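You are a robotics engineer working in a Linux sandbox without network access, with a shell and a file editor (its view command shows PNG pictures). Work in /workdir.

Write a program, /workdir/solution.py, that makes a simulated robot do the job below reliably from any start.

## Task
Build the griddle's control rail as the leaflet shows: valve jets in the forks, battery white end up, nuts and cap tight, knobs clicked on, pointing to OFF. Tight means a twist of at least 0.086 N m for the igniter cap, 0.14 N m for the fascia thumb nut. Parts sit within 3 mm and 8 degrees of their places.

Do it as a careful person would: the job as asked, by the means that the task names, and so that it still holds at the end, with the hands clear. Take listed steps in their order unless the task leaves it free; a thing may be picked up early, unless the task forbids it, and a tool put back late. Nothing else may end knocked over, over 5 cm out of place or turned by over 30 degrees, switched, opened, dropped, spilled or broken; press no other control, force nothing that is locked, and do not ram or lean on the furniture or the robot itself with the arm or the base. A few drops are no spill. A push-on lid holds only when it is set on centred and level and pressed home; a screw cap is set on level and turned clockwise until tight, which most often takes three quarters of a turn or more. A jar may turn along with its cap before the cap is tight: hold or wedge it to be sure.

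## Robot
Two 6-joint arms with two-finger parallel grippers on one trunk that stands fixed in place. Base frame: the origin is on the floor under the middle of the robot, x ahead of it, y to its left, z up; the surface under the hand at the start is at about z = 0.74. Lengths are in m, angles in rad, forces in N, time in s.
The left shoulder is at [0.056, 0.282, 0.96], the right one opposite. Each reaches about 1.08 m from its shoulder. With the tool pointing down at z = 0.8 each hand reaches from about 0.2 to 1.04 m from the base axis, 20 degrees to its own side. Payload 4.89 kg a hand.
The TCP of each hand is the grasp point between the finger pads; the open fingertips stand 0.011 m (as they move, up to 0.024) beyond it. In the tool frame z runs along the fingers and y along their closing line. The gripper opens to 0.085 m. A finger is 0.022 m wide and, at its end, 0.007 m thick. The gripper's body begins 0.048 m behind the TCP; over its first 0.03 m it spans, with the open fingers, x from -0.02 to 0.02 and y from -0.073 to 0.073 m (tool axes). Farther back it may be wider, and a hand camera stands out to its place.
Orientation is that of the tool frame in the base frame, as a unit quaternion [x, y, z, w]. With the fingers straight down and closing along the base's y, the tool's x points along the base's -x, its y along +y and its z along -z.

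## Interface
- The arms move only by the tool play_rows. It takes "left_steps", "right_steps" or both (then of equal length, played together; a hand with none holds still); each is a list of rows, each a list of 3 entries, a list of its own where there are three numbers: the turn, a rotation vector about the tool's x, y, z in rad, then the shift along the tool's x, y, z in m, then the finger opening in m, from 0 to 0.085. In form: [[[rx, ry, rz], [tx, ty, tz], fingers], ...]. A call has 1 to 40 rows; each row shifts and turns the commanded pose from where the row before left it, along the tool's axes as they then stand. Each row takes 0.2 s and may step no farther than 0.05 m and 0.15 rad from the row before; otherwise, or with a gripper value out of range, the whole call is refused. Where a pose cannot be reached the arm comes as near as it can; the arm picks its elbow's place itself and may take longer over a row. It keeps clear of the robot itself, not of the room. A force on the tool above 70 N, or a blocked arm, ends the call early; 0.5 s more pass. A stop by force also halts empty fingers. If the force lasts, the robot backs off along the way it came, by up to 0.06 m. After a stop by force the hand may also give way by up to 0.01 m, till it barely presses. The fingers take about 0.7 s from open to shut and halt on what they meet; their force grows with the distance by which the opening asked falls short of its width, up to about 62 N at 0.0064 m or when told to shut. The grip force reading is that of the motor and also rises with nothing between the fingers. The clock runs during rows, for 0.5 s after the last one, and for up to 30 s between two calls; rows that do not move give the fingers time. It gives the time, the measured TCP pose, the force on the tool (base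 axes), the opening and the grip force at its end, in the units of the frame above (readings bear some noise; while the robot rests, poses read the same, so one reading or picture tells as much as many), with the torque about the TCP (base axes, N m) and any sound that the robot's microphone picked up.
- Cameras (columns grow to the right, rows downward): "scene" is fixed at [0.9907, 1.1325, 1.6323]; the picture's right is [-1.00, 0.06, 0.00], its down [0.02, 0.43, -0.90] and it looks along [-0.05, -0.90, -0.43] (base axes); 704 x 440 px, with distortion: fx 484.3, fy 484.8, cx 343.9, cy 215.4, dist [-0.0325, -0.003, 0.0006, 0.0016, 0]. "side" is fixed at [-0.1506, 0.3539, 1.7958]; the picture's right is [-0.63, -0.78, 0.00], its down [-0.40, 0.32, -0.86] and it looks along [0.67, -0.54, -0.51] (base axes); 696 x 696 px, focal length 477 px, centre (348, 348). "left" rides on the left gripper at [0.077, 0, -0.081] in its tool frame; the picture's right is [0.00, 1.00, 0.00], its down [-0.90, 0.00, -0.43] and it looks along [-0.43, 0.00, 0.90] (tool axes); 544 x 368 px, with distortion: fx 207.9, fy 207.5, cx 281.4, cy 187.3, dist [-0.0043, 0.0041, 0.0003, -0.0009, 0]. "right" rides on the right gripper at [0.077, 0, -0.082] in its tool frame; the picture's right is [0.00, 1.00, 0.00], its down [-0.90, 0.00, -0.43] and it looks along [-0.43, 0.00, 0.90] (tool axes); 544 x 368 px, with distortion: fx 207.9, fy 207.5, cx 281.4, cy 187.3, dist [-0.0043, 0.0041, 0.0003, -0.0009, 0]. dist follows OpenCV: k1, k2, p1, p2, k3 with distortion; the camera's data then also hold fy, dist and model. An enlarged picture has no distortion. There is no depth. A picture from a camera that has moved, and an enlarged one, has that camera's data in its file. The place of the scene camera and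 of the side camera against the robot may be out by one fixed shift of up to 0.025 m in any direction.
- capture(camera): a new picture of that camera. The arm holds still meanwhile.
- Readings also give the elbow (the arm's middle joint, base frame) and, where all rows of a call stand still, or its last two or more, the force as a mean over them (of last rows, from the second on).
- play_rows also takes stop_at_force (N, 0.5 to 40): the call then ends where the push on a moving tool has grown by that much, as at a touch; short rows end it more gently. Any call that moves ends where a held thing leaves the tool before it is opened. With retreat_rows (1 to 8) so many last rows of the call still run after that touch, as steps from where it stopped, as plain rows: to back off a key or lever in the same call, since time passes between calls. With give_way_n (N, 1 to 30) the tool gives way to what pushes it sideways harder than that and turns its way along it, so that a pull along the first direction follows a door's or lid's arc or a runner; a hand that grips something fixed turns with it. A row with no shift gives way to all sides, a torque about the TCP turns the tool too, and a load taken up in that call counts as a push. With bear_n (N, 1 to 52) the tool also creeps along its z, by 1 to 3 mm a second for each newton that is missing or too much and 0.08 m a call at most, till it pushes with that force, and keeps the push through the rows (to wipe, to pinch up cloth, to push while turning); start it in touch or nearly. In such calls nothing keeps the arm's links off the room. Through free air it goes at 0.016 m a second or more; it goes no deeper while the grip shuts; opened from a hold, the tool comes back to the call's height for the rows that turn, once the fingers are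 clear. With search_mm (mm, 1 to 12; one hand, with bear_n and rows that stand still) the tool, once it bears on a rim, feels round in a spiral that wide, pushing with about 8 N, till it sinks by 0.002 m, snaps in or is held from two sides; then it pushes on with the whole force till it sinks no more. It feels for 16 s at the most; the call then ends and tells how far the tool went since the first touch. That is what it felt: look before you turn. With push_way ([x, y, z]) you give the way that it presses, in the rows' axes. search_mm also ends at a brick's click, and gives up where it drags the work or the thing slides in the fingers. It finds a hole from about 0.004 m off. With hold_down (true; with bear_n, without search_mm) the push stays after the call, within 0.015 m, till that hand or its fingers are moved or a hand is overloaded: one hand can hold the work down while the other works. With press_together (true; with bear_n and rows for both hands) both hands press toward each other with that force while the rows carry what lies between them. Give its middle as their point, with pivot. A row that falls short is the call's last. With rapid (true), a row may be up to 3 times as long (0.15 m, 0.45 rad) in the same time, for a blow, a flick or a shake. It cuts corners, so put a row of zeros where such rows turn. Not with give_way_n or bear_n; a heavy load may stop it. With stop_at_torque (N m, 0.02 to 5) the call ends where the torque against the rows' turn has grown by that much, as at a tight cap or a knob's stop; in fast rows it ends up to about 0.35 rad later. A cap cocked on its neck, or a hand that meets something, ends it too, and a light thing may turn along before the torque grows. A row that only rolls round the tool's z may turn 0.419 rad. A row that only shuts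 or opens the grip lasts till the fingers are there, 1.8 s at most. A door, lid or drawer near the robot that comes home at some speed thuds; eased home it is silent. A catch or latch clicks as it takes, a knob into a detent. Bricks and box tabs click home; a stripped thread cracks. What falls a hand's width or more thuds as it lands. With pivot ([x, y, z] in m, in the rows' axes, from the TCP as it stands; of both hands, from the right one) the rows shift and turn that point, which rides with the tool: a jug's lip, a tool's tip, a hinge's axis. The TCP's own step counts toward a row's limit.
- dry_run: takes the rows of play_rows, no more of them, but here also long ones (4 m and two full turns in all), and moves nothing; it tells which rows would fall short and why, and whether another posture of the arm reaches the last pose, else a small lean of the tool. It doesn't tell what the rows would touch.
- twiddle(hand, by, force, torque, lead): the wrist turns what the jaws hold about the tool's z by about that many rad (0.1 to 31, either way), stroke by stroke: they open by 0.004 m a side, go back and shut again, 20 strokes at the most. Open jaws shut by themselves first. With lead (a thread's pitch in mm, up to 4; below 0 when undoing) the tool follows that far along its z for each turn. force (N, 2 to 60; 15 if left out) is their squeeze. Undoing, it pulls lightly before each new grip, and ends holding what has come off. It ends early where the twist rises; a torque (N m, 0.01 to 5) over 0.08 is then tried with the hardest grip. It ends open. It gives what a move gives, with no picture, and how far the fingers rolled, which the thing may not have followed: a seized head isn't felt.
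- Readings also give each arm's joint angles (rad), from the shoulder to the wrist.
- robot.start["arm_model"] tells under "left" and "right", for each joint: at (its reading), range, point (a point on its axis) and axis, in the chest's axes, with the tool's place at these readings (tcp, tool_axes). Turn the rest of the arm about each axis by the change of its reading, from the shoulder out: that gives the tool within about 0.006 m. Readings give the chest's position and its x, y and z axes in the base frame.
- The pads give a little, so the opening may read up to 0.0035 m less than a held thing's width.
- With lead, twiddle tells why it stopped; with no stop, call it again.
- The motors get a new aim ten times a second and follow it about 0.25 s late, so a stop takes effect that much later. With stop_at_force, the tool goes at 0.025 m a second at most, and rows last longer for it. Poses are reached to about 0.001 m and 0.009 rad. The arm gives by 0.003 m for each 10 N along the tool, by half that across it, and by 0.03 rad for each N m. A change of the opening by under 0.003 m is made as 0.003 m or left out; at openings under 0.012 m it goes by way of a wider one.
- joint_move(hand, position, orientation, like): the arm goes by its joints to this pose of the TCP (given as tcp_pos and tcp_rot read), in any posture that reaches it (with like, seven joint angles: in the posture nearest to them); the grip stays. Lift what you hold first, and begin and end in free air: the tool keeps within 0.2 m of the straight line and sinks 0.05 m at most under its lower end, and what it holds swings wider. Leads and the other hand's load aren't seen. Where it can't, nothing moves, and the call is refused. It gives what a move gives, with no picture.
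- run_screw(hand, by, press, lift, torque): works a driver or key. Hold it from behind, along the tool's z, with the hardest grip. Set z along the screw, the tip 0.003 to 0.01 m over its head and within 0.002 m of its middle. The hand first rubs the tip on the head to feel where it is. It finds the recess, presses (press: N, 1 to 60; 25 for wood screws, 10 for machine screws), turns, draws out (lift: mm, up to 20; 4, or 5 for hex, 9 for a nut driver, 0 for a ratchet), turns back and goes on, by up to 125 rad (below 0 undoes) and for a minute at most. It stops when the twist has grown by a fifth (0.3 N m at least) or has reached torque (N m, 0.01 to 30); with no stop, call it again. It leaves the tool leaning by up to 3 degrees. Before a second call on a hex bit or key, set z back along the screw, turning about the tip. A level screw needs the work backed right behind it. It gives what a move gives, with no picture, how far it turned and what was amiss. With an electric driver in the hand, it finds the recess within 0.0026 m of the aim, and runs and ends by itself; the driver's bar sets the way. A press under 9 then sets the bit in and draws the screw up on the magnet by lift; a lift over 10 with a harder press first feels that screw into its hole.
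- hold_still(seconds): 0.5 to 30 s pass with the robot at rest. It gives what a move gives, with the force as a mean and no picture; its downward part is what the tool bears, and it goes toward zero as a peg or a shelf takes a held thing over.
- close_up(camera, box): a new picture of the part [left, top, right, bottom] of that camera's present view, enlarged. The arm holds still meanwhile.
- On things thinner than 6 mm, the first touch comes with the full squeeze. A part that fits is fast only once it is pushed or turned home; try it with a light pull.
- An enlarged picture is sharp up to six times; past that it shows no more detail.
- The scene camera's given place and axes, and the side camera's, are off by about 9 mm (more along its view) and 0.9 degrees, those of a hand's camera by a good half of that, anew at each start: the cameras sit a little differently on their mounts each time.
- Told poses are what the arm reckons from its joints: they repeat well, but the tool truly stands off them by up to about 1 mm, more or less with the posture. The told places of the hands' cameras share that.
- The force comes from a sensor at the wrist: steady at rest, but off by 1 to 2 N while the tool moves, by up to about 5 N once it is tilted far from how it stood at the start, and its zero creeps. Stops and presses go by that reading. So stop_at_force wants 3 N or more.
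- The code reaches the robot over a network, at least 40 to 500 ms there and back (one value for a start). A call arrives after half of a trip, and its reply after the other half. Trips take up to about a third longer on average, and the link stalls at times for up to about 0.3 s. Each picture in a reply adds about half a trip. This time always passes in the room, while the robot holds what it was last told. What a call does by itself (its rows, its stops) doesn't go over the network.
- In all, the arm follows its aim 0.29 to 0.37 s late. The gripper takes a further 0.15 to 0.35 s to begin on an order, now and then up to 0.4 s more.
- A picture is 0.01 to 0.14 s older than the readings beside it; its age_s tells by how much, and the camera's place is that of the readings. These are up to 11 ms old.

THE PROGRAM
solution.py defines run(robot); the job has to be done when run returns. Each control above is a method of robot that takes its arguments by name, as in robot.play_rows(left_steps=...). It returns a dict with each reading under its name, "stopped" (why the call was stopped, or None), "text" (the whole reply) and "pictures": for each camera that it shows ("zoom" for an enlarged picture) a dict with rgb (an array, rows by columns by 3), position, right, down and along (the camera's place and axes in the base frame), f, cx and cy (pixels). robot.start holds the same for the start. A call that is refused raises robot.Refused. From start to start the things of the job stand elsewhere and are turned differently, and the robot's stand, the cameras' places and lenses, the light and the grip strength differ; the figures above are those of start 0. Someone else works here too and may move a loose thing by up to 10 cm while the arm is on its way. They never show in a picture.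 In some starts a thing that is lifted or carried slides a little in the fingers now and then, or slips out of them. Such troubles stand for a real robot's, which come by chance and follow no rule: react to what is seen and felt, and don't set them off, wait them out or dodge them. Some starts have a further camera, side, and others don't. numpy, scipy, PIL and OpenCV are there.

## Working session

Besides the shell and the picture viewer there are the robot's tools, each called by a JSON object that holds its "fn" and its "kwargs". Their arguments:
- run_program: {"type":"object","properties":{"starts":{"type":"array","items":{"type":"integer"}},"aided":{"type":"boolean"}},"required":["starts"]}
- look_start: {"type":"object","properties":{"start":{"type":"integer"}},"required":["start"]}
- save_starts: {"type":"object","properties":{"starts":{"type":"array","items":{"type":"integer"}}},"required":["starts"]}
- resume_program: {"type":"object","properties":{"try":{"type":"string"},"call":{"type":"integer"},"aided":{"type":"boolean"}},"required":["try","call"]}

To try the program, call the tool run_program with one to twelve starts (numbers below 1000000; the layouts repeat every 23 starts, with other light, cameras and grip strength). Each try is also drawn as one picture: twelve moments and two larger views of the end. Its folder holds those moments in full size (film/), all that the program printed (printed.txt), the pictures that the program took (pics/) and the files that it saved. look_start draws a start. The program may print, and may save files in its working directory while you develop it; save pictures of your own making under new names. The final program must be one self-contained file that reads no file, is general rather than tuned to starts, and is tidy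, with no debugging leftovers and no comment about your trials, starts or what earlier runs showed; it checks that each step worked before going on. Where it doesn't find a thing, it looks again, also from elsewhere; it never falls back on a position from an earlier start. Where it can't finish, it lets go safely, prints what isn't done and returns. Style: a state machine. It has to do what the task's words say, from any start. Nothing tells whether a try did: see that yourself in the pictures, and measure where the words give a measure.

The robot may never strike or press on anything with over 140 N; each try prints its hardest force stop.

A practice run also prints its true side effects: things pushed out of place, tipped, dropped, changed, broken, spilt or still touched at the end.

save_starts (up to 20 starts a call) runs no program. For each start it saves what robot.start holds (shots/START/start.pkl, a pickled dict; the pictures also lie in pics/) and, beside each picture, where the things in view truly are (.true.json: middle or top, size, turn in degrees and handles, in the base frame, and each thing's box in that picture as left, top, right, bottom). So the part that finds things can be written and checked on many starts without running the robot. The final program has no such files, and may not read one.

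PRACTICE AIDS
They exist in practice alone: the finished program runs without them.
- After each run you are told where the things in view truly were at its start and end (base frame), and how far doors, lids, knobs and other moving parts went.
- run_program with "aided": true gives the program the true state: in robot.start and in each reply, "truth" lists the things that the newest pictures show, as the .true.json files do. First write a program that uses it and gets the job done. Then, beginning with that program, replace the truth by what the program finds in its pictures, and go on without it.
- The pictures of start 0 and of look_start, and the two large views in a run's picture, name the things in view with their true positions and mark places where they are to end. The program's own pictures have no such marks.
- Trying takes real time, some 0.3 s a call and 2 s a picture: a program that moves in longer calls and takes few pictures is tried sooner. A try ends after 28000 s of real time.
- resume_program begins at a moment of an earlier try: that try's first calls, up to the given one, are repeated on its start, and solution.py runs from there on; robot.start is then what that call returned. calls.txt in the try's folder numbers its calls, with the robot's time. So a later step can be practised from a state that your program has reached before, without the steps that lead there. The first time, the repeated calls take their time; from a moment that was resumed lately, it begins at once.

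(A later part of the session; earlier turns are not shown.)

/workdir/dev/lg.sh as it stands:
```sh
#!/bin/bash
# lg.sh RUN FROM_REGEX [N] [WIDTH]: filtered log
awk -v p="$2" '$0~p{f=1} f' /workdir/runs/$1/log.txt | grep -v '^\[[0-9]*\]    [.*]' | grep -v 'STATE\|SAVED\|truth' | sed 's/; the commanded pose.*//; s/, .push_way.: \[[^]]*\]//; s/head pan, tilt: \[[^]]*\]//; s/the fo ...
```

```bash
cd /workdir/dev; grep " truth " ../runs/028_start61/log.txt | grep -o "^\[[0-9]*\]\|('fascia thumb[^)]*)" | tr '\n' ' ' | cut -c1-1500; echo; ./lg.sh 028_start54 "MOVE nut" 100 260
```

```text
[115] ('fascia thumb nut', [0.666, -0.164, 0.747], -20.0, 0, [0.74, 0.754]) ('fascia thumb nut', [0.744, -0.262, 0.759], 12.0, 0, [0.752, 0.766]) [149] [168] [189] [237] [258] [303] ('fascia thumb nut', [0.666, -0.164, 0.747], -20.0, 0, [0.74, 0.754]) ('fascia thumb nut', [0.744, -0.262, 0.759], 12.0, 0, [0.752, 0.766]) [332] ('fascia thumb nut', [0.845, 0.13, 0.837], -12.0, 0, [0.83, 0.844]) ('fascia thumb nut', [0.744, -0.262, 0.759], 12.0, 0, [0.752, 0.766]) [356] ('fascia thumb nut', [0.845, 0.13, 0.837], -12.0, 0, [0.83, 0.844]) ('fascia thumb nut', [0.744, -0.262, 0.759], 12.0, 0, [0.752, 0.766]) [388] ('fascia thumb nut', [0.845, 0.13, 0.837], -12.0, 0, [0.83, 0.844]) ('fascia thumb nut', [0.845, -0.26, 0.837], -14.0, 0, [0.83, 0.844]) [418] [443] [463] [483] [523] ('fascia thumb nut', [0.845, 0.13, 0.837], -12.0, 0, [0.83, 0.844]) ('fascia thumb nut', [0.845, -0.26, 0.837], -13.0, 0, [0.83, 0.844]) [557] [578] 

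[258] MOVE nut [ 711.7 -345.7 759.5] yaw 40.7 tilt 0.0 s 0.74 ('right', True, 0.004) [0.7949 0.028 0.8301]
[260] refound nut [ 711.6 -345.8 759.4] yaw 40.9 tilt 0.0 s 0.71 [-0.0577 -0.0951 -0.0847]
[262] > 13 r {'stop_at_force': 5} [ 711.3 -345.9 781.2] F [-1. -0.3 0.7] M [ 0.02 -0.17 0.01] w 0.0323 
[264] shut 0.0215 0.0221
[265] > 7 r {'stop_at_force': 11} [ 711.3 -345.9 811.3] F [-0.8 -0.5 -0.2] M [ 0.03 -0.14 -0.01] w 0.0221 
[267] hold 0.78 0.78 0.78 [-0.02 -0.01 -0.29 -1.27 -0.39 8.35] [-0.03 -0.33 6.63]
[267] track 0.86 [-0. 0. 0. 0.17 -0.39 0.06]
[267] counterpart [-0. 0. 0. 0.06 0.07 0. ]
[271] > 12 r {'stop_at_force': 4} [794.5 28.6 871.9] F [-1.4 0. 1.5] M [ 0.17 -0.16 0. ] w 0.0221 | stopped in row 9 (right hand): touch
[271] touch (7.52, ([-0.62, 0.76]), ([ 0.31, -0.22, 0.07]))
[272] > 6 r {'bear_n': 10} [794.6 28.5 871.9] F [-4.8 1.4 9.9] M [ 0.11 -0.09 -0.02] w 0.0221 
[272] height (7.52, ([-0.45, 0.67]), ([ 0.22, -0.29, 0.07]))
[273] > 6 r {'bear_n': 2} [794.6 28.5 871.9] F [-3.3 2.3 2.8] M [ 0.13 -0.15 -0.01] w 0.0221 
[274] > twiddle r {'by': np.float64(18.84955592153876), 'force': 15, 'torque': 0.14, 'lead': 1.0} [794.4 29.3 873.8] F [-1. -0.2 0. ] M [ 0.01 -0.15 0. ] w 0.0 | fingers rolled: 8.727 | strokes: 4 | stopped: the grip shut on nothing
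[275] SETBACK the nut slipped from the fingers
[276] > hold_still r {'seconds': 0.5} [794.9 29.4 873.3] F [-5.5 -0.2 18.4] M [-0.01 -0.06 0. ] w 0.0 
[291] track 0.73 [-0. 0. 0.11 -0.49 0.19 0.22]
[291] still there knob [ 765.6 -431.4 766.4] yaw -83.7 tilt 0.0 s 0.80 0.9108
[291] still there knob [ 934.1 -449.5 766.8] yaw 34.4 tilt 0.0 s 0.82 0.8081
[291] still there knob [ 837.9 -581.2 766.1] yaw 133.3 tilt 0.0 s 0.80 0.8704
[291] still there knob [ 704. -582.8 766.4] yaw 101.3 tilt 0.0 s 0.81 0.8384
[291] still there nut [ 607.7 -235.7 747.8] yaw -89.2 tilt 0.0 s 0.69 0.8399
[291] still there cap [ 589.5 -310. 754.8] yaw 26.1 tilt 180.0 s 0.85 0.8205
[291] still there battery [870. -97.8 778.3] yaw 97.5 tilt 0.0 s 0.90 0.818
[295] inspect [ 0.7595 -0.3102 0.7651] ['nut', 'barrel', 'cap'] none
[299] inspect [ 0.7603 -0.2782 0.7651] ['nut', 'barrel', 'cap'] nut [ 767.3 -295.6 763.9] yaw -0.6 tilt 89.7 s 0.45
[303] inspect [ 0.7596 -0.2554 0.7651] ['nut'] none
[307] inspect [ 0.76 -0.1834 0.7651] ['nut'] none
[311] inspect [ 0.8653 -0.074 0.7651] ['nut'] nut [865.2 -74.1 762.4] yaw -178.9 tilt 68.1 s 0.48
[315] inspect [ 0.7645 -0.2914 0.7651] ['barrel', 'cap', 'nut'] nut [ 760.3 -302.5 768.6] yaw 178.2 tilt 115.8 s 0.54
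[320] inspect [0.8158 0.0506 0.7651] ['nut'] nut [815.5 36.7 764.6] yaw 0.3 tilt 107.3 s 0.50
[320] HAVE knob [ 765.6 -431.4 766.4] yaw -83.7 tilt 0.0 s 0.80
[320] HAVE knob [ 934.1 -449.5 766.8] yaw 34.4 tilt 0.0 s 0.82
[320] HAVE knob [ 837.9 -581.2 766.1] yaw 133.3 tilt 0.0 s 0.80
[320] HAVE knob [ 704. -582.8 766.4] yaw 101.3 tilt 0.0 s 0.81
[320] HAVE nut [ 607.7 -235.7 747.8] yaw -89.2 tilt 0.0 s 0.69
[320] HAVE cap [ 589.5 -310. 754.8] yaw 26.1 tilt 180.0 s 0.85
[320] HAVE battery [870. -97.8 778.3] yaw 97.5 tilt 0.0 s 0.90
[320] MOVE nut [ 607.7 -235.7 747.8] yaw -89.2 tilt 0.0 s 0.69 ('right', True, 0.004) [0.7942 0.0278 0.8301]
[323] refound nut [ 607.5 -235.7 747.7] yaw -90.2 tilt 0.0 s 0.73 [-0.2213 -0.0224 -0.1049]
[325] > 12 r {'stop_at_force': 5} [ 607.8 -235.7 768.5] F [-0.9 0.3 0.7] M [-0.05 -0.13 0.01] w 0.0328 
[327] shut 0.0215 0.0221
[328] > 7 r {'stop_at_force': 11} [ 608. -235.6 798.8] F [-0.9 0. -0.6] M [-0.02 -0.14 -0.03] w 0.0221 
[330] hold 0.8 0.81 0.8 [ 0.04 -0.01 0.08 -1.48 -0.35 1.63] [-0.19 -0.29 -0.03]
[330] track 0.76 [-0. 0. 0. 0.49 0.06 0.25]
[330] counterpart [ 0. 0. -0. 0.11 0.11 0. ]
[334] > 12 r {'stop_at_force': 4} [795.2 28.2 877.2] F [-0.9 -0.2 1.1] M [ 0.03 -0.13 0. ] w 0.0221 | stopped in row 4 (right hand): touch
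[334] touch (19.29, ([ 0.6, -0. ]), ([-0.09, 0.09, -0.31]))
[335] > 6 r {'bear_n': 10} [795.2 28.2 877.2] F [-2.1 -1.3 9.3] M [ 0.06 -0.06 0.01] w 0.0221 
[336] hold 0.89 0.88 0.89 [ 0.01 -0.01 0.15 -1.16 -0.36 1.42] [-0.08 -0.3 0.03]
[336] height (19.26, ([ 0.81, -0.27]), ([ 0.03, 0.07, -0.46]))
[337] > 3 r {'bear_n': 10, 'search_mm': 4} [795.1 27.8 876.7] F [ 2.4 -0.8 8.2] M [-0.04 -0.2 -0.01] w 0.0221 the right tool went since the first touch: [-0.0001, -0.0004, -0.0003] | 
[338] > 6 r {'bear_n': 10} [794.9 27.9 876.7] F [ 2. -1.1 9.8] M [-0.03 -0.2 0. ] w 0.0221 
[339] hold 0.89 0.89 0.89 [-0.02 -0.01 -0.31 -1.26 -0.16 1.65] [-0.04 -0.09 0.08]
[339] height (18.69, ([ 0.84, -0.55]), ([ 0.62, 0.12, -0.03]))
[340] > 6 r {'bear_n': 2} [794. 28. 876.7] F [ 0.7 -0.5 2.7] M [ 0.01 -0.15 0. ] w 0.0221 
[343] hold 0.9 0.9 0.9 [-0.02 -0.01 -0.02 -1.12 -0.08 1.38] [-0.08 -0.03 0.04]
[343] track 0.76 [-0. 0. 0. 0. 0. 0.14]
[343] counterpart [ 0. 0. -0. 0.22 0.14 0. ]
[347] > 12 r {'stop_at_force': 4} [794.4 28.2 876.7] F [-0.6 -0.6 1. ] M [ 0.08 -0.13 0.01] w 0.0221 | stopped in row 4 (right hand): touch
[347] touch (18.76, ([ 0.07, -0.59]), ([-0.02, -0.35, -0.01]))
[348] > 6 r {'bear_n': 10} [794.4 28.2 876.7] F [-2.1 -1.8 9.2] M [ 0.11 -0.05 0.01] w 0.0221 
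[349] hold 0.9 0.89 0.9 [-0.02 -0. -0.22 -1.07 -0.06 1.37] [-0.05 -0.01 0.06]
[349] height (18.7, ([ 0.22, -0.46]), ([ 0.24, -0.13, 0.21]))
[350] > 3 r {'bear_n': 10, 'search_mm': 4} [794.2 28.6 876.4] F [-1.5 1.1 8.4] M [ 0.09 -0.11 -0.01] w 0.0221 the right tool went since the first touch: [-0.0002, 0.0004, -0.0003] | 
[351] > 6 r {'bear_n': 10} [794.2 28.6 876.4] F [-1.5 1. 8.6] M [ 0.06 -0.1 0.02] w 0.0221 
[352] hold 0.89 0.89 0.89 [-0.01 -0.01 -0.08 -0.58 -0.05 0.81] [ 0. -0.02 0.06]
[352] height (18.34, ([0.01, 0.04]), ([0.28, 0.11, 0.42]))
[353] > 6 r {'bear_n': 2} [794.1 28. 876.4] F [-0.5 1.7 2.4] M [ 0. -0.14 0. ] w 0.0221 
[356] hold 0.91 0.91 0.91 [-0.02 -0.01 -0.04 -1.13 -0.02 1.43] [-0.07 0.04 0.05]
[356] track 0.78 [-0. 0. 0. 0.09 -0.04 0.19]
[356] counterpart [-0. -0. 0. 0.19 0.13 0. ]
[360] > 12 r {'stop_at_force': 4} [794.5 28.9 876.7] F [-0.7 -0.3 1.4] M [ 0.02 -0.11 -0.01] w 0.0221 | stopped in row 4 (right hand): touch
[360] touch (18.54, ([0.09, 0.36]), ([-0.18, 0.08, -0. ]))
[361] > 6 r {'bear_n': 10} [794.5 28.9 876.7] F [-2.9 -1.4 11.4] M [ 0. -0.13 0.01] w 0.0221 
[362] hold 0.88 0.88 0.88 [-0.02 -0.01 -0.04 -0.58 -0.07 0.76] [-0.02 -0.04 0.04]
[362] height (18.5, ([0.23, 0.34]), ([0.06, 0.07, 0.03]))
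[363] > 3 r {'bear_n': 10, 'search_mm': 4} [794.4 29.3 876.4] F [1.8 1.4 8.7] M [ 0.01 -0.17 -0.02] w 0.0221 the right tool went since the first touch: [-0.0001, 0.0003, -0.0003] | 
[364] > 6 r {'bear_n': 10} [794.3 29.2 876.4] F [2.2 1.5 8.3] M [ 0.01 -0.15 0.01] w 0.0221 
[365] hold 0.89 0.88 0.89 [-0.02 -0.01 -0.08 -0.55 -0.04 0.7 ] [-0.03 -0.01 0.03]
[365] height (18.17, ([0.1 , 0.76]), ([0.21, 0.3 , 0.23]))
[366] > 6 r {'bear_n': 2} [793.5 28.3 876.1] F [-0.5 -0.1 2.9] M [ 0.04 -0.09 0. ] w 0.0221 
[366] SETBACK the nut does not go into its place
[367] > hold_still r {'seconds': 0.5} [793.5 28.3 876.1] F [-0.1 0. 2.9] M [ 0.02 -0.05 0.01] w 0.0221 
[371] > 20 r {'stop_at_force': 4} [ 608.2 -235.6 768.2] F [-0.7 0.4 1. ] M [-0.1 -0.09 0.01] w 0.0221 | stopped in row 15 (right hand): touch
[386] track 0.75 [-0. 0. 0. -0.7 0.21 -0.3 ]
[386] still there knob [ 765.6 -431.4 766.4] yaw -83.7 tilt 0.0 s 0.80 0.8176
[386] still there knob [ 934.1 -449.5 766.8] yaw 34.4 tilt 0.0 s 0.82 0.8316
[386] still there knob [ 837.9 -581.2 766.1] yaw 133.3 tilt 0.0 s 0.80 0.8621
[386] still there knob [ 704. -582.8 766.4] yaw 101.3 tilt 0.0 s 0.81 0.843
[386] still there cap [ 589.5 -310. 754.8] yaw 26.1 tilt 180.0 s 0.85 0.9237
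[386] still there battery [870. -97.8 778.3] yaw 97.5 tilt 0.0 s 0.90 0.774
[390] inspect [ 0.6114 -0.2372 0.7531] ['nut', 'battery', 'barrel', 'cap'] nut [ 608. -236.6 747.6] yaw -117.0 tilt 0.0 s 0.72
[395] inspect [0.8154 0.0376 0.7651] ['nut', 'barrel', 'cap'] nut [814.7 35.2 763.3] yaw -179.4 tilt 100.7 s 0.51
[399] inspect [0.8135 0.0612 0.7651] ['nut'] none
[403] inspect [0.7709 0.0596 0.7651] ['nut'] none
[408] inspect [ 0.8655 -0.0804 0.7651] ['nut'] none
[412] inspect [ 0.8678 -0.0681 0.7651] ['nut'] none
[416] inspect [ 0.7668 -0.3779 0.7651] ['nut'] nut [ 787.1 -360.3 759.6] yaw -10.5 tilt 20.9 s 0.54
[420] inspect [ 0.7951 -0.3859 0.7651] ['nut'] none
```

View /workdir/runs/028_start61/film.png

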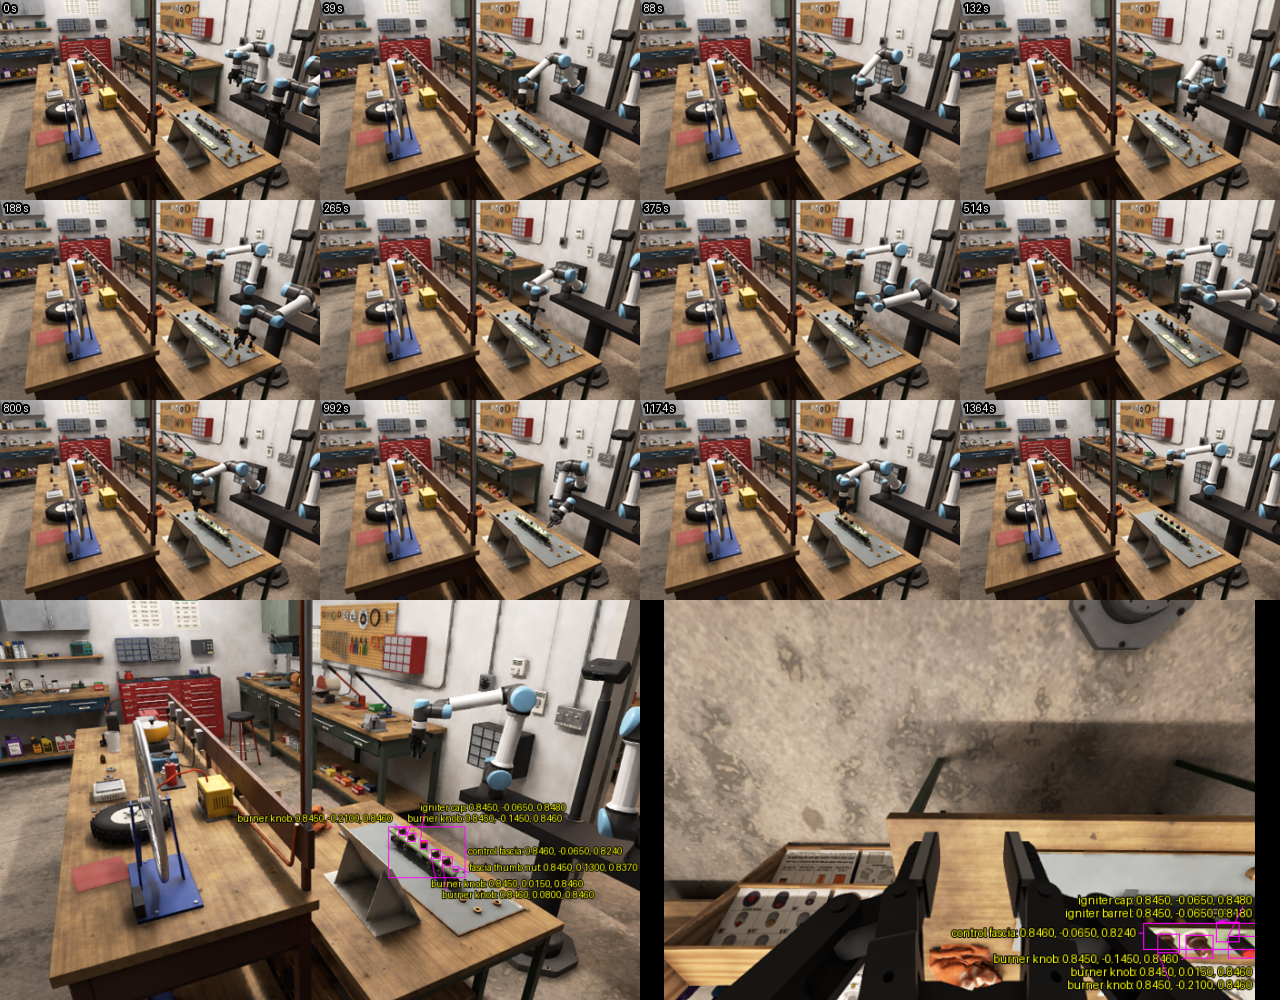

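```bash
cd /workdir; wc -l dev/src/*; cat dev/src/80_assemble.py
```

```text
    97 dev/src/00_head.py
   104 dev/src/10_kin.py
    37 dev/src/15_materials.py
   183 dev/src/20_shapes.py
   152 dev/src/25_parts.py
   101 dev/src/30_camera.py
   143 dev/src/40_fit.py
   142 dev/src/45_rail.py
    91 dev/src/48_bench.py
   328 dev/src/50_search.py
   176 dev/src/55_grips.py
   154 dev/src/60_arm.py
   169 dev/src/65_crew.py
   201 dev/src/70_plan.py
   143 dev/src/75_handle.py
   144 dev/src/77_haul.py
   200 dev/src/80_assemble.py
   165 dev/src/90_job.py
  2730 total

# --------------------------------------------------------------------------
# Putting parts in their places
# --------------------------------------------------------------------------

SEATED, SLIDING_FORCE = 2 * MM, 10
# A thread's pitch in millimetres, the turns that it takes, and the twist that counts as tight.
THREADS = {"nut": (1.0, 6, 0.14), "cap": (2.0, 2, 0.086)}


def check_assembly(crew):
    """Looks at both ends of the rail and at its middle, to know how it stands before the fascia goes on."""
    bench, views = crew.bench, []
    for y in (0.12, -0.12):
        point = carry(bench.rail, (0, y, 0.06))
        views += crew.close_views(point, 0.085, count=1)
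    track_assembly(bench, views, bench.rail[:3, 3], slack(1e-4, 0.02, 0.005, 0.001), (5, 3, 2, 1.3, 0.8, 0.6))


def present(crew, move):
    """Holds the part beside and above its seat, measures both in one picture, and returns the seat."""
    arm, bench, kind, seat = move.arm, crew.bench, move.part.kind, move.target
    tool = seat @ inverse(arm.held.frame)
    aside = -0.09 * seat[:3, 0] if kind.name == "fascia" else -0.03 * tool[:3, 0]
    hover = shifted(tool, (kind.entry + HOVER) * Z + aside)
    hover[:3, 3] = arm.kinematics.drawn_in(hover[:3, 3], hover[:3, 2])[0]
    crew.travel(arm, hover)
    view = arm.look(kind.shape.surround(arm.tool @ arm.held.frame, 0.012), ball(seat[:3, 3] + 0.01 * Z, 0.04))
    measure_hold(arm, view)
    held, before = (kind.shape, view.tool @ arm.held.frame), bench.rail
    snap("present", view, bench.assembly() + [held])  #dev
    seat = track_assembly(bench, [view], seat[:3, 3], slack(1e-4, 0.0005, 0.003, 0.001), (4, 3, 2, 1.3, 0.8, 0.6),
                          [held]) @ seat
    move.target = bench.rail @ inverse(before) @ move.target
    if kind.name != "fascia":
        shape, frame = counterpart(bench, seat)
        others = [held] + [body for body in bench.assembly() if body[1] is not frame]
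        lifted = [(shape, shifted(frame, (seat - move.target)[:3, 3]))]
        motion = displacement(lifted, pose(None, seat[:3, 3]), [view], slack(1e-4, 1e-4, 0.001, 1e-5), (1.3, 0.8, 0.6), others)
        trace("counterpart", tw(seat, motion @ seat))  #dev
        seat = motion @ seat
    snap("present", view, bench.assembly() + [held])  #dev
    return seat


def counterpart(bench, seat):
    """The body that a part meets at its seat: a valve or the barrel, or else the rail."""
    below = [part for part in bench.fitted if part.kind.name in ("valve", "barrel")
             and np.linalg.norm((part.frame - seat)[:2, 3]) < 0.01]
    return below[0].body if below else (RAIL, bench.rail)


def height_over(arm, seat):
    return float(((arm.tool @ arm.held.frame)[:3, 3] - seat[:3, 3]) @ Z)


def lower(arm, seat, depth, force=4):
    """Brings the held part over its seat and down until it touches, or to that height above the seat."""
    tool = aligned(arm, seat)
    arm.go(shifted(tool, max(arm.aim[2, 3] - tool[2, 3], 0) * Z))
    arm.go(shifted(tool, (arm.held.kind.entry + 0.006) * Z))
    arm.follow([shifted(tool, (arm.held.kind.entry + 0.005) * Z)])
    return arm.touch(shifted(tool, depth * Z), force, step=0.002)


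def is_down(arm, seat, height=SEATED):
    """Whether the held part is as low as that over its seat. One that seems too high may only have slid in the fingers."""
    if height_over(arm, seat) > height:
        check_hold(arm)
    trace("height", hh(arm, seat))  #dev
    return height_over(arm, seat) < height


def press(arm, force):
    """Goes on down until the held part bears with that force."""
    for _ in range(3):
        arm.bear(force, rows=6)
        if arm.force[2] > 0.6 * force:
            return


def ease(arm):
    arm.bear(2, rows=6)


def sink(arm, seat, height):
    """Lets the held part slide down to that height over its seat, feeling for the way in where it has to."""
    lower(arm, seat, -3 * MM)
    trace("touch", hh(arm, seat))  #dev
    press(arm, SLIDING_FORCE)
    if is_down(arm, seat, height):
        return True
    arm.bear(SLIDING_FORCE, search_mm=4)
    press(arm, SLIDING_FORCE)
    return is_down(arm, seat, height)


def slide_home(arm, seat):
    down = sink(arm, seat, SEATED)
    ease(arm)
    return down


def drop_in(arm, seat):
    """Feeds the battery into the barrel as far as the fingers allow."""
    drop = arm.held.kind.drop
    if lower(arm, seat, drop) and not is_down(arm, seat, drop + 8 * MM):
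        arm.bear(5, search_mm=3)
        ease(arm)
    return is_down(arm, seat, drop + 8 * MM)


def recentre(arm, tool):
    """Takes the open fingers back to the thread's axis."""
    arm.follow(arm.sweep(arm.aim, tool))


def tighten(arm, upright, wanted):
    """Turns on with the hardest grip until the wrist feels the wanted twist. Returns the most that it felt."""
    opening, twists = arm.opening, []
    for _ in range(3):
        arm.set_fingers(0)
        unloaded = arm.moment[2]
        for _ in range(5):
            arm.play([arm.aim @ pose(turn(Z, angle)) for angle in (0.06, 0.12, 0.18)], loaded=True)
            twists.append(arm.moment[2] - unloaded)
            if len(twists) > 1 and min(twists[-2:]) > wanted:
                break
        arm.set_fingers(opening)
        recentre(arm, upright)
        trace("twists", np.round(twists, 2))  #dev
        if min(twists[-2:]) > wanted:
            break
    return sorted(twists)[-2]


def screw_home(arm, seat):
    """Sets a nut or the cap on its thread and turns it tight. One that binds early is undone again."""
    kind = arm.held.kind
    pitch, turns, tight = THREADS[kind.name]
    down = sink(arm, seat, (pitch * turns + 4) * MM)
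    ease(arm)
    if not down:
        return False
    lowest = shifted(aligned(arm, seat), (seat[2, 3] + fitting_grips(kind)[0].tool[2, 3] - aligned(arm, seat)[2, 3]) * Z)
    for _ in range(4):
        stopped = arm.twiddle(by=2 * np.pi * np.clip(turns + 1, 1.5, 3), force=15, torque=tight, lead=pitch)
        turns -= abs(arm.reply["fingers rolled"]) / (2 * np.pi)
        upright = shifted(lowest, max(pitch * turns, 1.5) * MM * Z)
        recentre(arm, upright)
        trace("twiddled", hh(arm, seat), turns)  #dev
        if stopped and turns < 0.6:
            break
    if turns < 0.6 and tighten(arm, upright, tight + 0.05) > tight:
        return True
    arm.twiddle(by=-2 * np.pi * min(THREADS[kind.name][1] - turns + 1, 4.9), force=30, lead=-pitch)
    arm.set_fingers(0)
    return False


def click_home(arm, seat):
    """Presses a knob onto its stem until it snaps on. Where nothing is heard, a light pull tells whether it did."""
    arm.heard = ""
    down = sink(arm, seat, 4 * MM)
    for force in (22, 34, 44, 52):
        if down and "snap" not in arm.heard:
            arm.bear(force, rows=6)
    trace("pressed", hh(arm, seat), arm.heard)  #dev
    ease(arm)
    return "snap" in arm.heard or down and arm.touch(shifted(arm.aim, 8 * MM * Z), 4, step=0.001)


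SEATINGS = {"barrel": slide_home, "valve": slide_home, "fascia": slide_home, "nut": screw_home, "battery": drop_in,
            "cap": screw_home, "knob": click_home}


def as_seen(part, views, bench):
    """A fitted part where the views show it."""
    shape, seat = part.body
    others = bench.bodies(without=[part])
    frame = respun(shape, fit(shape, seat, views, slack(0.02, 0.05, 0.002, 0.002), others=others), views, others)
    trace("after", round(edge_support(shape, frame, views, others), 2), tw(seat, frame))  #dev
    snap("after", views[0], [(shape, frame)] + others)  #dev
    return Part(part.kind, frame, edge_support(shape, frame, views, others))


def is_seated(part, seat):
    return (part.score > FAIR_SCORE and gap(part.frame, seat) < 2.5 * MM
            and np.linalg.norm(turn_between(seat, part.frame) * [1, 1, part.kind.period > 0]) < 0.075)


def turn_to_off(crew, move, knob):
    """Takes hold of a knob that has snapped on askew, and turns it until it points the right way."""
    arm, spin = move.arm, turn_between(knob.frame, move.target)[2]
    arm.opening = opening_for(move.grip.width, MARGINS[1])
    crew.travel(arm, backed(knob.frame @ move.grip.tool, STANDOFF))
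    close_on(arm, knob, move.grip, MARGINS[1])
    turned = arm.aim @ pose(turn(Z, -spin))
    arm.play(arm.line(arm.aim, turned) + [turned], loaded=True, stop_at_torque=0.2)
    let_go(arm, MARGINS[1])
```

```bash
cd /workdir; cat dev/src/90_job.py
```

```text
# --------------------------------------------------------------------------
# The job
# --------------------------------------------------------------------------

MOST_SETBACKS, MOST_ATTEMPTS, MOST_MOVES = 7, 3, 8


class Job:
    """The state machine. Each state is a method that returns the next one; a setback leads to recover."""

    def __init__(self, robot):
        self.robot, self.crew = robot, Crew(robot)
        self.move = self.seat = None
        self.unchecked = None  # a part that has been let go in its place but not yet seen there
        self.setbacks = self.attempts = self.moves = 0  # since a part was last fitted

    def run(self):
        state = self.look_round
        while state is not None:
            trace("STATE", state.__name__)  #dev
            try:
                state = state()
            except Exception as setback:  # a refused call or a picture that fits nothing counts as one too
                print(f"{state.__name__}: {setback}")
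                trace("SETBACK", setback if isinstance(setback, Setback) else "UNEXPECTED " + __import__("traceback").format_exc())  #dev
                self.setbacks += 1
                state = self.recover if self.setbacks <= MOST_SETBACKS else self.give_up

    def undone(self):
        bench = self.crew.bench
        return [kind for kind in KINDS.values() if bench is None or bench.open_seats(kind)]

    def look_round(self):
        crew, views = self.crew, self.crew.survey()
        if crew.bench is None:
            crew.find_bench(views)
        else:
            find_assembly(crew.bench, views)
        crew.take_stock(views, thorough=self.setbacks > 1)
        for p in crew.bench.loose: trace("HAVE", describe(p))  #dev
        truth_of(self.robot, "")  #dev
        return self.examine if self.unchecked else self.choose

    def choose(self):
        if not self.undone():
            return self.finish
        self.moves, self.attempts = self.moves + 1, 0
        if self.moves > MOST_MOVES + self.setbacks:
            self.moves = 0
            raise Setback("moving parts about leads nowhere")
        self.move = plan_step(self.crew, self.undone()[0])
        trace("MOVE", describe(self.move.part), isinstance(self.move, Move) and (self.move.arm.hand, self.move.final, self.move.margin), self.move.target[:3, 3])  #dev
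        return self.haul if isinstance(self.move, Haul) else self.pick

    def haul(self):
        carry_out(self.crew, self.move)
        return self.choose

    def pick(self):
        move = self.move
        if move.part.kind.name == "fascia":
            before = self.crew.bench.rail
            check_assembly(self.crew)
            move.target = self.crew.bench.rail @ inverse(before) @ move.target
        pick_up(self.crew, move)
        return self.line_up if move.final else self.set_down

    def set_down(self):
        put_down(self.crew, self.move.arm, self.move.target)
        return self.choose

    def line_up(self):
        self.seat = present(self.crew, self.move)
        return self.fasten

    def fasten(self):
        arm, kind = self.move.arm, self.move.part.kind
        if SEATINGS[kind.name](arm, self.seat):
            return self.release
        self.attempts += 1
        if self.attempts == MOST_ATTEMPTS:
            raise Setback(f"the {kind.name} does not go into its place")
        arm.go(shifted(aligned(arm, self.seat), (kind.entry + HOVER) * Z), step=0.006)
        return self.line_up

    def release(self):
        let_go(self.move.arm, MARGINS[1])
        self.unchecked = Part(self.move.part.kind, self.move.target)
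        self.crew.bench.fitted.append(self.unchecked)
        return self.verify

    def verify(self):
        """Looks at the part from where the hand stands."""
        part = self.unchecked
        view = self.move.arm.look(part.kind.shape.surround(part.frame, 0.02))
        truth_of(self.robot, self.move.part.kind.name, "rail")  #dev
        return self.tick_off if is_seated(as_seen(part, [view], self.crew.bench), part.frame) else self.examine

    def examine(self):
        """In doubt, looks at the part from two sides, and at the rail too."""
        bench, part = self.crew.bench, self.unchecked
        views = list(self.crew.close_views(part.centre, 0.08, arm=self.move.arm))
        track_assembly(bench, views, part.centre, slack(1e-4, 0.02, 0.005, 0.001), (6, 4, 3, 2, 1.3, 0.8, 0.6))
        seen, self.move.target = as_seen(part, views, bench), part.frame
        if is_seated(seen, part.frame):
            return self.tick_off
        self.attempts += 1
        spun = part.frame @ pose(turn(Z, turn_between(part.frame, seen.frame)[2]))
        if part.kind.name == "knob" and is_seated(seen, spun) and self.attempts <= MOST_ATTEMPTS:
            turn_to_off(self.crew, self.move, seen)
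            return self.verify
        self.unchecked = None
        bench.fitted.remove(part)
        if seen.score > GOOD_SCORE:
            bench.loose.append(seen)
        raise Setback(f"the {part.kind.name} is not seen in its place")

    def tick_off(self):
        trace("DONE", self.move.part.kind.name)  #dev
        save_state(self.crew, f"state{len(self.crew.bench.fitted)}.pk")  #dev
        self.unchecked = None
        self.setbacks = self.moves = 0
        return self.choose

    def recover(self):
        """Lifts the hands, puts back what they still hold, and looks round anew."""
        self.free_hands()
        return self.look_round

    def free_hands(self):
        reply = self.robot.hold_still(seconds=0.5)
        for arm in self.crew.arms:
            arm.resync(reply)
            if arm.held:
                held, arm.held = arm.held, None
                arm.set_fingers(0)
                arm.held = held if arm.width > EMPTY_WIDTH else None
            if arm.held:
                home = self.move.part.frame @ self.move.grip.tool
                if np.linalg.norm((arm.tool - home)[:2, 3]) > 0.015:
                    lift(arm)
                    self.crew.travel(arm, shifted(home, 0.05 * Z))
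                leave(arm)
            lift(arm)

    def finish(self):
        for arm in self.crew.arms:
            self.crew.park(arm)
        print("The control rail is built.")

    def give_up(self):
        arms = self.crew.arms
        for step in (self.free_hands, *(functools.partial(action, arm) for action in (leave, self.crew.park) for arm in arms)):
            try:
                step()
            except Exception as setback:
                print(f"give_up: {setback}")
        print("Not done: " + ", ".join(kind.name for kind in self.undone()))


def run(robot):
    robot = Logged(robot)  #dev
    Job(robot).run()
```

```bash
cd /workdir; cat dev/src/75_handle.py dev/src/60_arm.py
```

```text
# --------------------------------------------------------------------------
# Picking parts up and setting them down
# --------------------------------------------------------------------------

def refind(part, views, bench):
    """Corrects a loose part's pose by new views. Where they do not show it about as it lay, it is forgotten."""
    shape, frame = part.body
    others = bench.bodies(without=[part])
    freedom = slack(1e-4 if abs(frame[2, 2]) > 0.9999 else 0.03, 0.2, 0.005, 0.0006)
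    reaches = (9, 6) * (shape is FASCIA) + (4, 3, 2, 1.3, 0.8, 0.6)
    found = Part(part.kind, respun(shape, fit(shape, frame, views, freedom, reaches, np.eye(3), others), views, others))
    found.score = verdict(found, [Chart(view, bench, others) for view in views], bench, others)
    trace("refound", describe(found), 1000 * (found.centre - part.centre))  #dev
    snap("refound", views[0], [found.body])  #dev
    if found.score < FAIR_SCORE:
        bench.loose.remove(part)
        raise Setback(f"the {part.kind.name} is not where it was")
    if not part.kind.period:
        found.frame[:3, :3] = swing(frame[:3, 2], found.frame[:3, 2]) @ frame[:3, :3]
    part.frame = found.frame


def close_on(arm, part, grip, margin):
    """Comes down on a part from just above it and shuts the fingers."""
    tool = part.frame @ grip.tool
    arm.go(backed(tool, STANDOFF - 0.005))
    if arm.touch(tool, 5, step=0.005):
        arm.go(backed(tool, STANDOFF))
        raise Setback(f"the fingers met something on the way to the {part.kind.name}")
    arm.follow([tool])
    arm.set_fingers(0)
    trace("shut", grip.width, arm.width)  #dev
    if not grip.width - 4.5 * MM < arm.width < grip.width + 2 * MM:
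        arm.set_fingers(opening_for(max(grip.width, arm.width), margin))
        arm.go(backed(tool, STANDOFF))
        raise Setback(f"the fingers did not close well on the {part.kind.name}")


def pick_up(crew, move):
    """Looks at the part once more from just above it, takes it and lifts it. The grip is shunned unless all that works."""
    arm, part, grip, bench = move.arm, move.part, move.grip, crew.bench
    bench.shunned.append(part.frame @ grip.tool)
    arm.opening = opening_for(grip.width, move.margin)
    crew.travel(arm, backed(part.frame @ grip.tool, STANDOFF))
    refind(part, [arm.look(part.kind.shape.surround(part.frame, 0.02))], bench)
    bench.loose.remove(part)
    close_on(arm, part, grip, move.margin)
    tool = bench.shunned.pop()
    arm.held = Part(part.kind, inverse(grip.tool))
    if arm.touch(shifted(arm.aim, 0.03 * Z), 11, step=0.005):
        bench.shunned.append(tool)
        raise Setback(f"the {part.kind.name} is stuck")


def measure_hold(arm, view):
    """Finds how the held part really sits between the fingers, in which it may have slid and turned."""
    held, tool = arm.held, view.tool
    keep("hold", view=view, kind=held.kind.name, frame=held.frame)  #dev
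    shape, centre = held.kind.shape, carry(tool, held.centre)
    spin = 0.01 if held.kind.name in ("valve", "fascia") else 0.1

    def trial(pitch, slide, give):
        guess = pose(turn(tool[:3, 1], pitch), centre + slide) @ pose(None, -centre) @ tool @ held.frame
        frame = fit(shape, guess, [view], np.array([0.01, give, spin, 0.003, 0.0006, 0.003]), axes=tool[:3, :3])
        return Part(held.kind, frame, edge_support(shape, frame, [view]))

    slides = [-depth * MM * Z for depth in (0, 3, 6, 9, 12)] + [aside * MM * tool[:3, 0] for aside in (-5, -2.5, 2.5)]
    pitches = np.array([0, 1, -1, 2, -2]) * 0.006 / shape.radius
    straight = max((trial(0, slide, 0.006) for slide in slides), key=lambda part: part.score)
    askew = max((trial(pitch, slide, 0.06) for pitch in pitches for slide in slides), key=lambda part: part.score)
    best = askew if askew.score > straight.score + 0.06 else straight
    if best.score < 0.4:
        raise Setback(f"the {held.kind.name} is not seen between the fingers")
    best.frame = respun(*best.body, [view])
    offset = likeliest_offset(best.centre - centre, unit(best.centre - view.eye), 40e-6 / shape.radius)
    for p in (best,): trace("hold", round(straight.score, 2), round(askew.score, 2), round(edge_support(*best.body, [view]), 2), tw(pose(None, held.centre), pose(tool[:3, :3].T @ p.frame[:3, :3] @ held.frame[:3, :3].T, carry(inverse(tool), p.centre))), (1000 * offset @ tool[:3, :3]).round(2) if p is best else "")  #dev
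    arm.held = Part(held.kind, inverse(tool) @ shifted(best.frame, centre + offset - best.centre))


def likeliest_offset(seen, sight, range_doubt):
    """One picture tells little along its line of sight. A small offset is taken as it is, a large one as a slide down."""
    across = np.linalg.norm(np.cross(seen, sight))
    expected = np.diag(np.array([0.7 * MM, 0.7 * MM, max(0.7 * MM, 2 * (across - MM))]) ** 2)
    return expected @ np.linalg.solve(expected + range_doubt ** 2 * np.outer(sight, sight), seen)


def check_hold(arm):
    measure_hold(arm, arm.look(arm.held.kind.shape.surround(arm.tool @ arm.held.frame, 0.015)))


def let_go(arm, margin):
    """Opens the fingers and draws them back."""
    arm.held = None
    arm.set_fingers(opening_for(arm.width + MM, margin))
    arm.go(backed(arm.aim, STANDOFF), step=0.025)


def put_down(crew, arm, target):
    """Sets the held part down at a free place. One that is left on its side may roll, so it is looked at anew."""
    crew.travel(arm, shifted(target @ inverse(arm.held.frame), 0.03 * Z))
    check_hold(arm)
    tool = aligned(arm, target, any_spin=True)
    arm.go(shifted(tool, 0.025 * Z))
    if arm.touch(shifted(tool, 0.005 * Z), 4, step=0.005):
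        arm.go(shifted(tool, 0.03 * Z))
        raise Setback("the spot for setting a part down is not free")
    arm.touch(shifted(tool, -0.005 * Z), 3, step=0.001)
    frame = shifted(tool @ arm.held.frame, (arm.tool - tool)[:3, 3] * [1, 1, 0])
    part = Part(arm.held.kind, righted(arm.held.kind.shape, frame))
    let_go(arm, MARGINS[0])
    if target[2, 2] > 0.999:
        crew.bench.loose.append(part)
    else:
        crew.bench.admit(filter(None, [crew.inspect(Seed(part.centre, [part.kind], 1), arm)]))


def righted(shape, frame):
    """Where a part comes to rest: one that is let go leaning a little falls onto its foot."""
    corners = carry(frame, shape.corners)
    foot = corners[corners[:, 2].argmin()]
    return pose(swing(frame[:3, 2], Z), foot) @ pose(None, -foot) @ frame if frame[2, 2] > 0.7 else frame


def lift(arm):
    if arm.tool[2, 3] < HIGH_LEVEL - 0.06:
        arm.go(arm.raised(arm.aim, arm.aim[2, 3] + 0.05), step=0.01)


def leave(arm):
    """Lowers what the hand holds, if anything, until it rests on what is under it, and lets it go."""
    if arm.held:
        arm.touch(shifted(arm.aim, (TABLE_LEVEL - arm.aim[2, 3]) * Z), 4, step=0.004)
        let_go(arm, MARGINS[0])


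def aligned(arm, target, any_spin=False):
    """The tool pose that has the held part at the target; a round part's own spin is left out."""
    frame = arm.held.frame
    if any_spin or not arm.held.kind.period:
        now = arm.aim @ frame
        target = pose(swing(now[:3, 2], target[:3, 2]) @ now[:3, :3], target[:3, 3])
    return target @ inverse(frame)

# --------------------------------------------------------------------------
# Arms
# --------------------------------------------------------------------------

EMPTY_WIDTH = 3 * MM


class Arm:
    """One arm with its gripper and camera. It keeps track of the pose last commanded."""

    ROW_SHIFT, ROW_TURN, ROW_ROLL, MOST_ROWS = 0.048, 0.145, 0.4, 40

    def __init__(self, robot, hand):
        self.robot, self.hand = robot, hand
        self.kinematics = Kinematics(robot.start, hand)
        self.reply = robot.start
        self.aim, self.doubt = self.tool, 1.0
        self.opening = min(self.reply[hand + "_opening"], WIDE_OPEN)
        self.camera = Camera(robot.start["pictures"][hand], self.tool)
        self.side = 1 if hand == "left" else -1
        self.held = None  # a part, with its pose in the tool's frame
        self.heard = ""

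    @property
    def tool(self):
        return pose(Rotation.from_quat(self.reply[self.hand + "_tcp_rot"]).as_matrix(),
                    self.reply[self.hand + "_tcp_pos"])

    @property
    def width(self):
        return self.reply[self.hand + "_opening"]

    @property
    def force(self):
        return np.array(self.reply[self.hand + "_ft_force"])

    @property
    def moment(self):
        return np.array(self.reply[self.hand + "_moment"])

    def bodies(self, tool):
        held = [(self.held.kind.shape, tool @ self.held.frame)] if self.held else []
        return [(gripper_shape(self.width if self.held else self.opening), tool)] + held

    def rows(self, path):
        """The rows that lead through poses, which are then taken as commanded."""
        rows = []
        for target in path:
            shift = self.aim[:3, :3].T @ (target[:3, 3] - self.aim[:3, 3])
            rows.append([turn_between(self.aim, target).round(7).tolist(), shift.round(7).tolist(), float(self.opening)])
            self.aim = target
        return {self.hand + "_steps": rows}

    def resync(self, reply):
        """After a call that moved the commanded pose by itself, goes on from the measured one."""
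        self.reply = reply
        self.aim, self.doubt = self.tool, 25.0

    def play(self, path, loaded=False, **options):
        """Runs through poses, one to a row. Returns why it was stopped, or None."""
        for first in range(0, len(path), self.MOST_ROWS):
            self.reply = self.robot.play_rows(**self.rows(path[first:first + self.MOST_ROWS]), **options)
            self.heard += self.reply["text"].partition("heard:")[2].partition("\n")[0]
            if self.held and (self.width < EMPTY_WIDTH or "left the tool" in (self.reply["stopped"] or "")):
                raise Setback(f"the {self.held.kind.name} slipped from the fingers")
            if self.reply["stopped"] or "bear_n" in options:
                self.resync(self.reply)
                return self.reply["stopped"]
        if not loaded:
            gain = 1.0 if gap(self.aim, self.tool) > 3 * MM else self.doubt / (self.doubt + 1)
            self.aim = blend(self.aim, self.tool, gain)
            self.doubt = self.doubt * (1 - gain) + 0.02 if gain < 1 else 1.0
        return None

    def _rows_needed(self, start, end, step):
        spin = turn_between(start, end)
        only_roll = gap(start, end) < 1e-9 and np.hypot(spin[0], spin[1]) < 1e-9
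        return max(gap(start, end) / step, np.linalg.norm(spin) / (self.ROW_ROLL if only_roll else self.ROW_TURN))

    def line(self, start, end, step=ROW_SHIFT):
        count = max(1, int(np.ceil(self._rows_needed(start, end, step))))
        return [blend(start, end, (i + 1) / count) for i in range(count)]

    def _resample(self, corners):
        """Evenly spaced rows along a dense chain of poses."""
        costs = np.cumsum([0] + [max(gap(a, b) / self.ROW_SHIFT, np.linalg.norm(turn_between(a, b)) / self.ROW_TURN)
                                 for a, b in zip(corners, corners[1:])])
        marks = np.linspace(0, costs[-1], max(1, int(np.ceil(costs[-1]))) + 1)[1:]
        places = np.interp(marks, costs + 1e-9 * np.arange(len(costs)), np.arange(len(costs)))
        return [blend(corners[min(int(p), len(corners) - 2)], corners[min(int(p), len(corners) - 2) + 1],
                      p - min(int(p), len(corners) - 2)) for p in places[:-1]] + [corners[-1]]

    def sweep(self, start, end):
        """Rows from one pose to another that stay within reach and within the wrist's range."""
        kinematics = self.kinematics
        rolls = kinematics.roll(start), kinematics.roll(end)
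        lean = Rotation.from_matrix(swing(start[:3, 2], end[:3, 2])).as_rotvec()
        count = int(max(gap(start, end) / 0.03, abs(rolls[1] - rolls[0]) / 0.15, np.linalg.norm(lean) / 0.15)) + 1
        between = [kinematics.rolled(start[:3, 3] + s * (end[:3, 3] - start[:3, 3]), turn(lean, s) @ start[:3, 2],
                                     rolls[0] + s * (rolls[1] - rolls[0])) for s in np.arange(1, count) / count]
        return self._resample([start] + between + [end])

    def raised(self, tool, level):
        if tool[2, 3] >= level:
            return tool
        position, _ = self.kinematics.drawn_in(np.array([tool[0, 3], tool[1, 3], level]), tool[:3, 2])
        return pose(tool[:3, :3], position)

    def follow(self, path):
        """Runs through poses in free air."""
        target = path[-1]
        for _ in range(2):
            if self.play(path + [target]):
                raise Setback(f"the {self.hand} arm was stopped on its way: {self.reply['stopped']}")
            if gap(self.tool, target) < 3 * MM:
                return
            path = self.line(self.aim, target)
        raise Setback(f"the {self.hand} arm fell short of its aim")

    def go(self, target, step=ROW_SHIFT):
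        self.follow(self.line(self.aim, target, step))

    def go_over(self, target, level):
        """Up to a level, across, and down to the target."""
        corners = [self.aim, self.raised(self.aim, level), self.raised(target, level), target]
        self.follow([row for start, end in zip(corners, corners[1:]) if start is not end
                     for row in self.sweep(start, end)])

    def touch(self, target, force, step=0.003):
        """Moves straight toward the target until it feels the force. True if it did."""
        return self.play(self.line(self.aim, target, step), stop_at_force=force) is not None

    def bear(self, force, rows=3, **options):
        """Pushes straight down with a steady force."""
        return self.play([self.aim] * rows, bear_n=force, push_way=(-self.aim[2, :3]).round(5).tolist(), **options)

    def set_fingers(self, opening):
        self.opening = float(np.clip(opening, 0, WIDE_OPEN))
        self.play([self.aim], loaded=True)

    def twiddle(self, **options):
        """Turns what is between the fingers, stroke by stroke. Returns why it was stopped, or None."""
        self.resync(self.robot.twiddle(hand=self.hand, **options))
        self.opening = min(self.width, WIDE_OPEN)
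        return self.reply["stopped"]

    def look(self, *clouds, box=None):
        """An enlarged picture that holds clouds of points, or of a box in the camera's view."""
        if box is None:
            box = self.camera.box_round(self.tool, np.vstack(clouds))
        picture = self.robot.close_up(camera=self.hand, box=box)["pictures"]["zoom"]
        return View(picture, self.camera, self.width)
```

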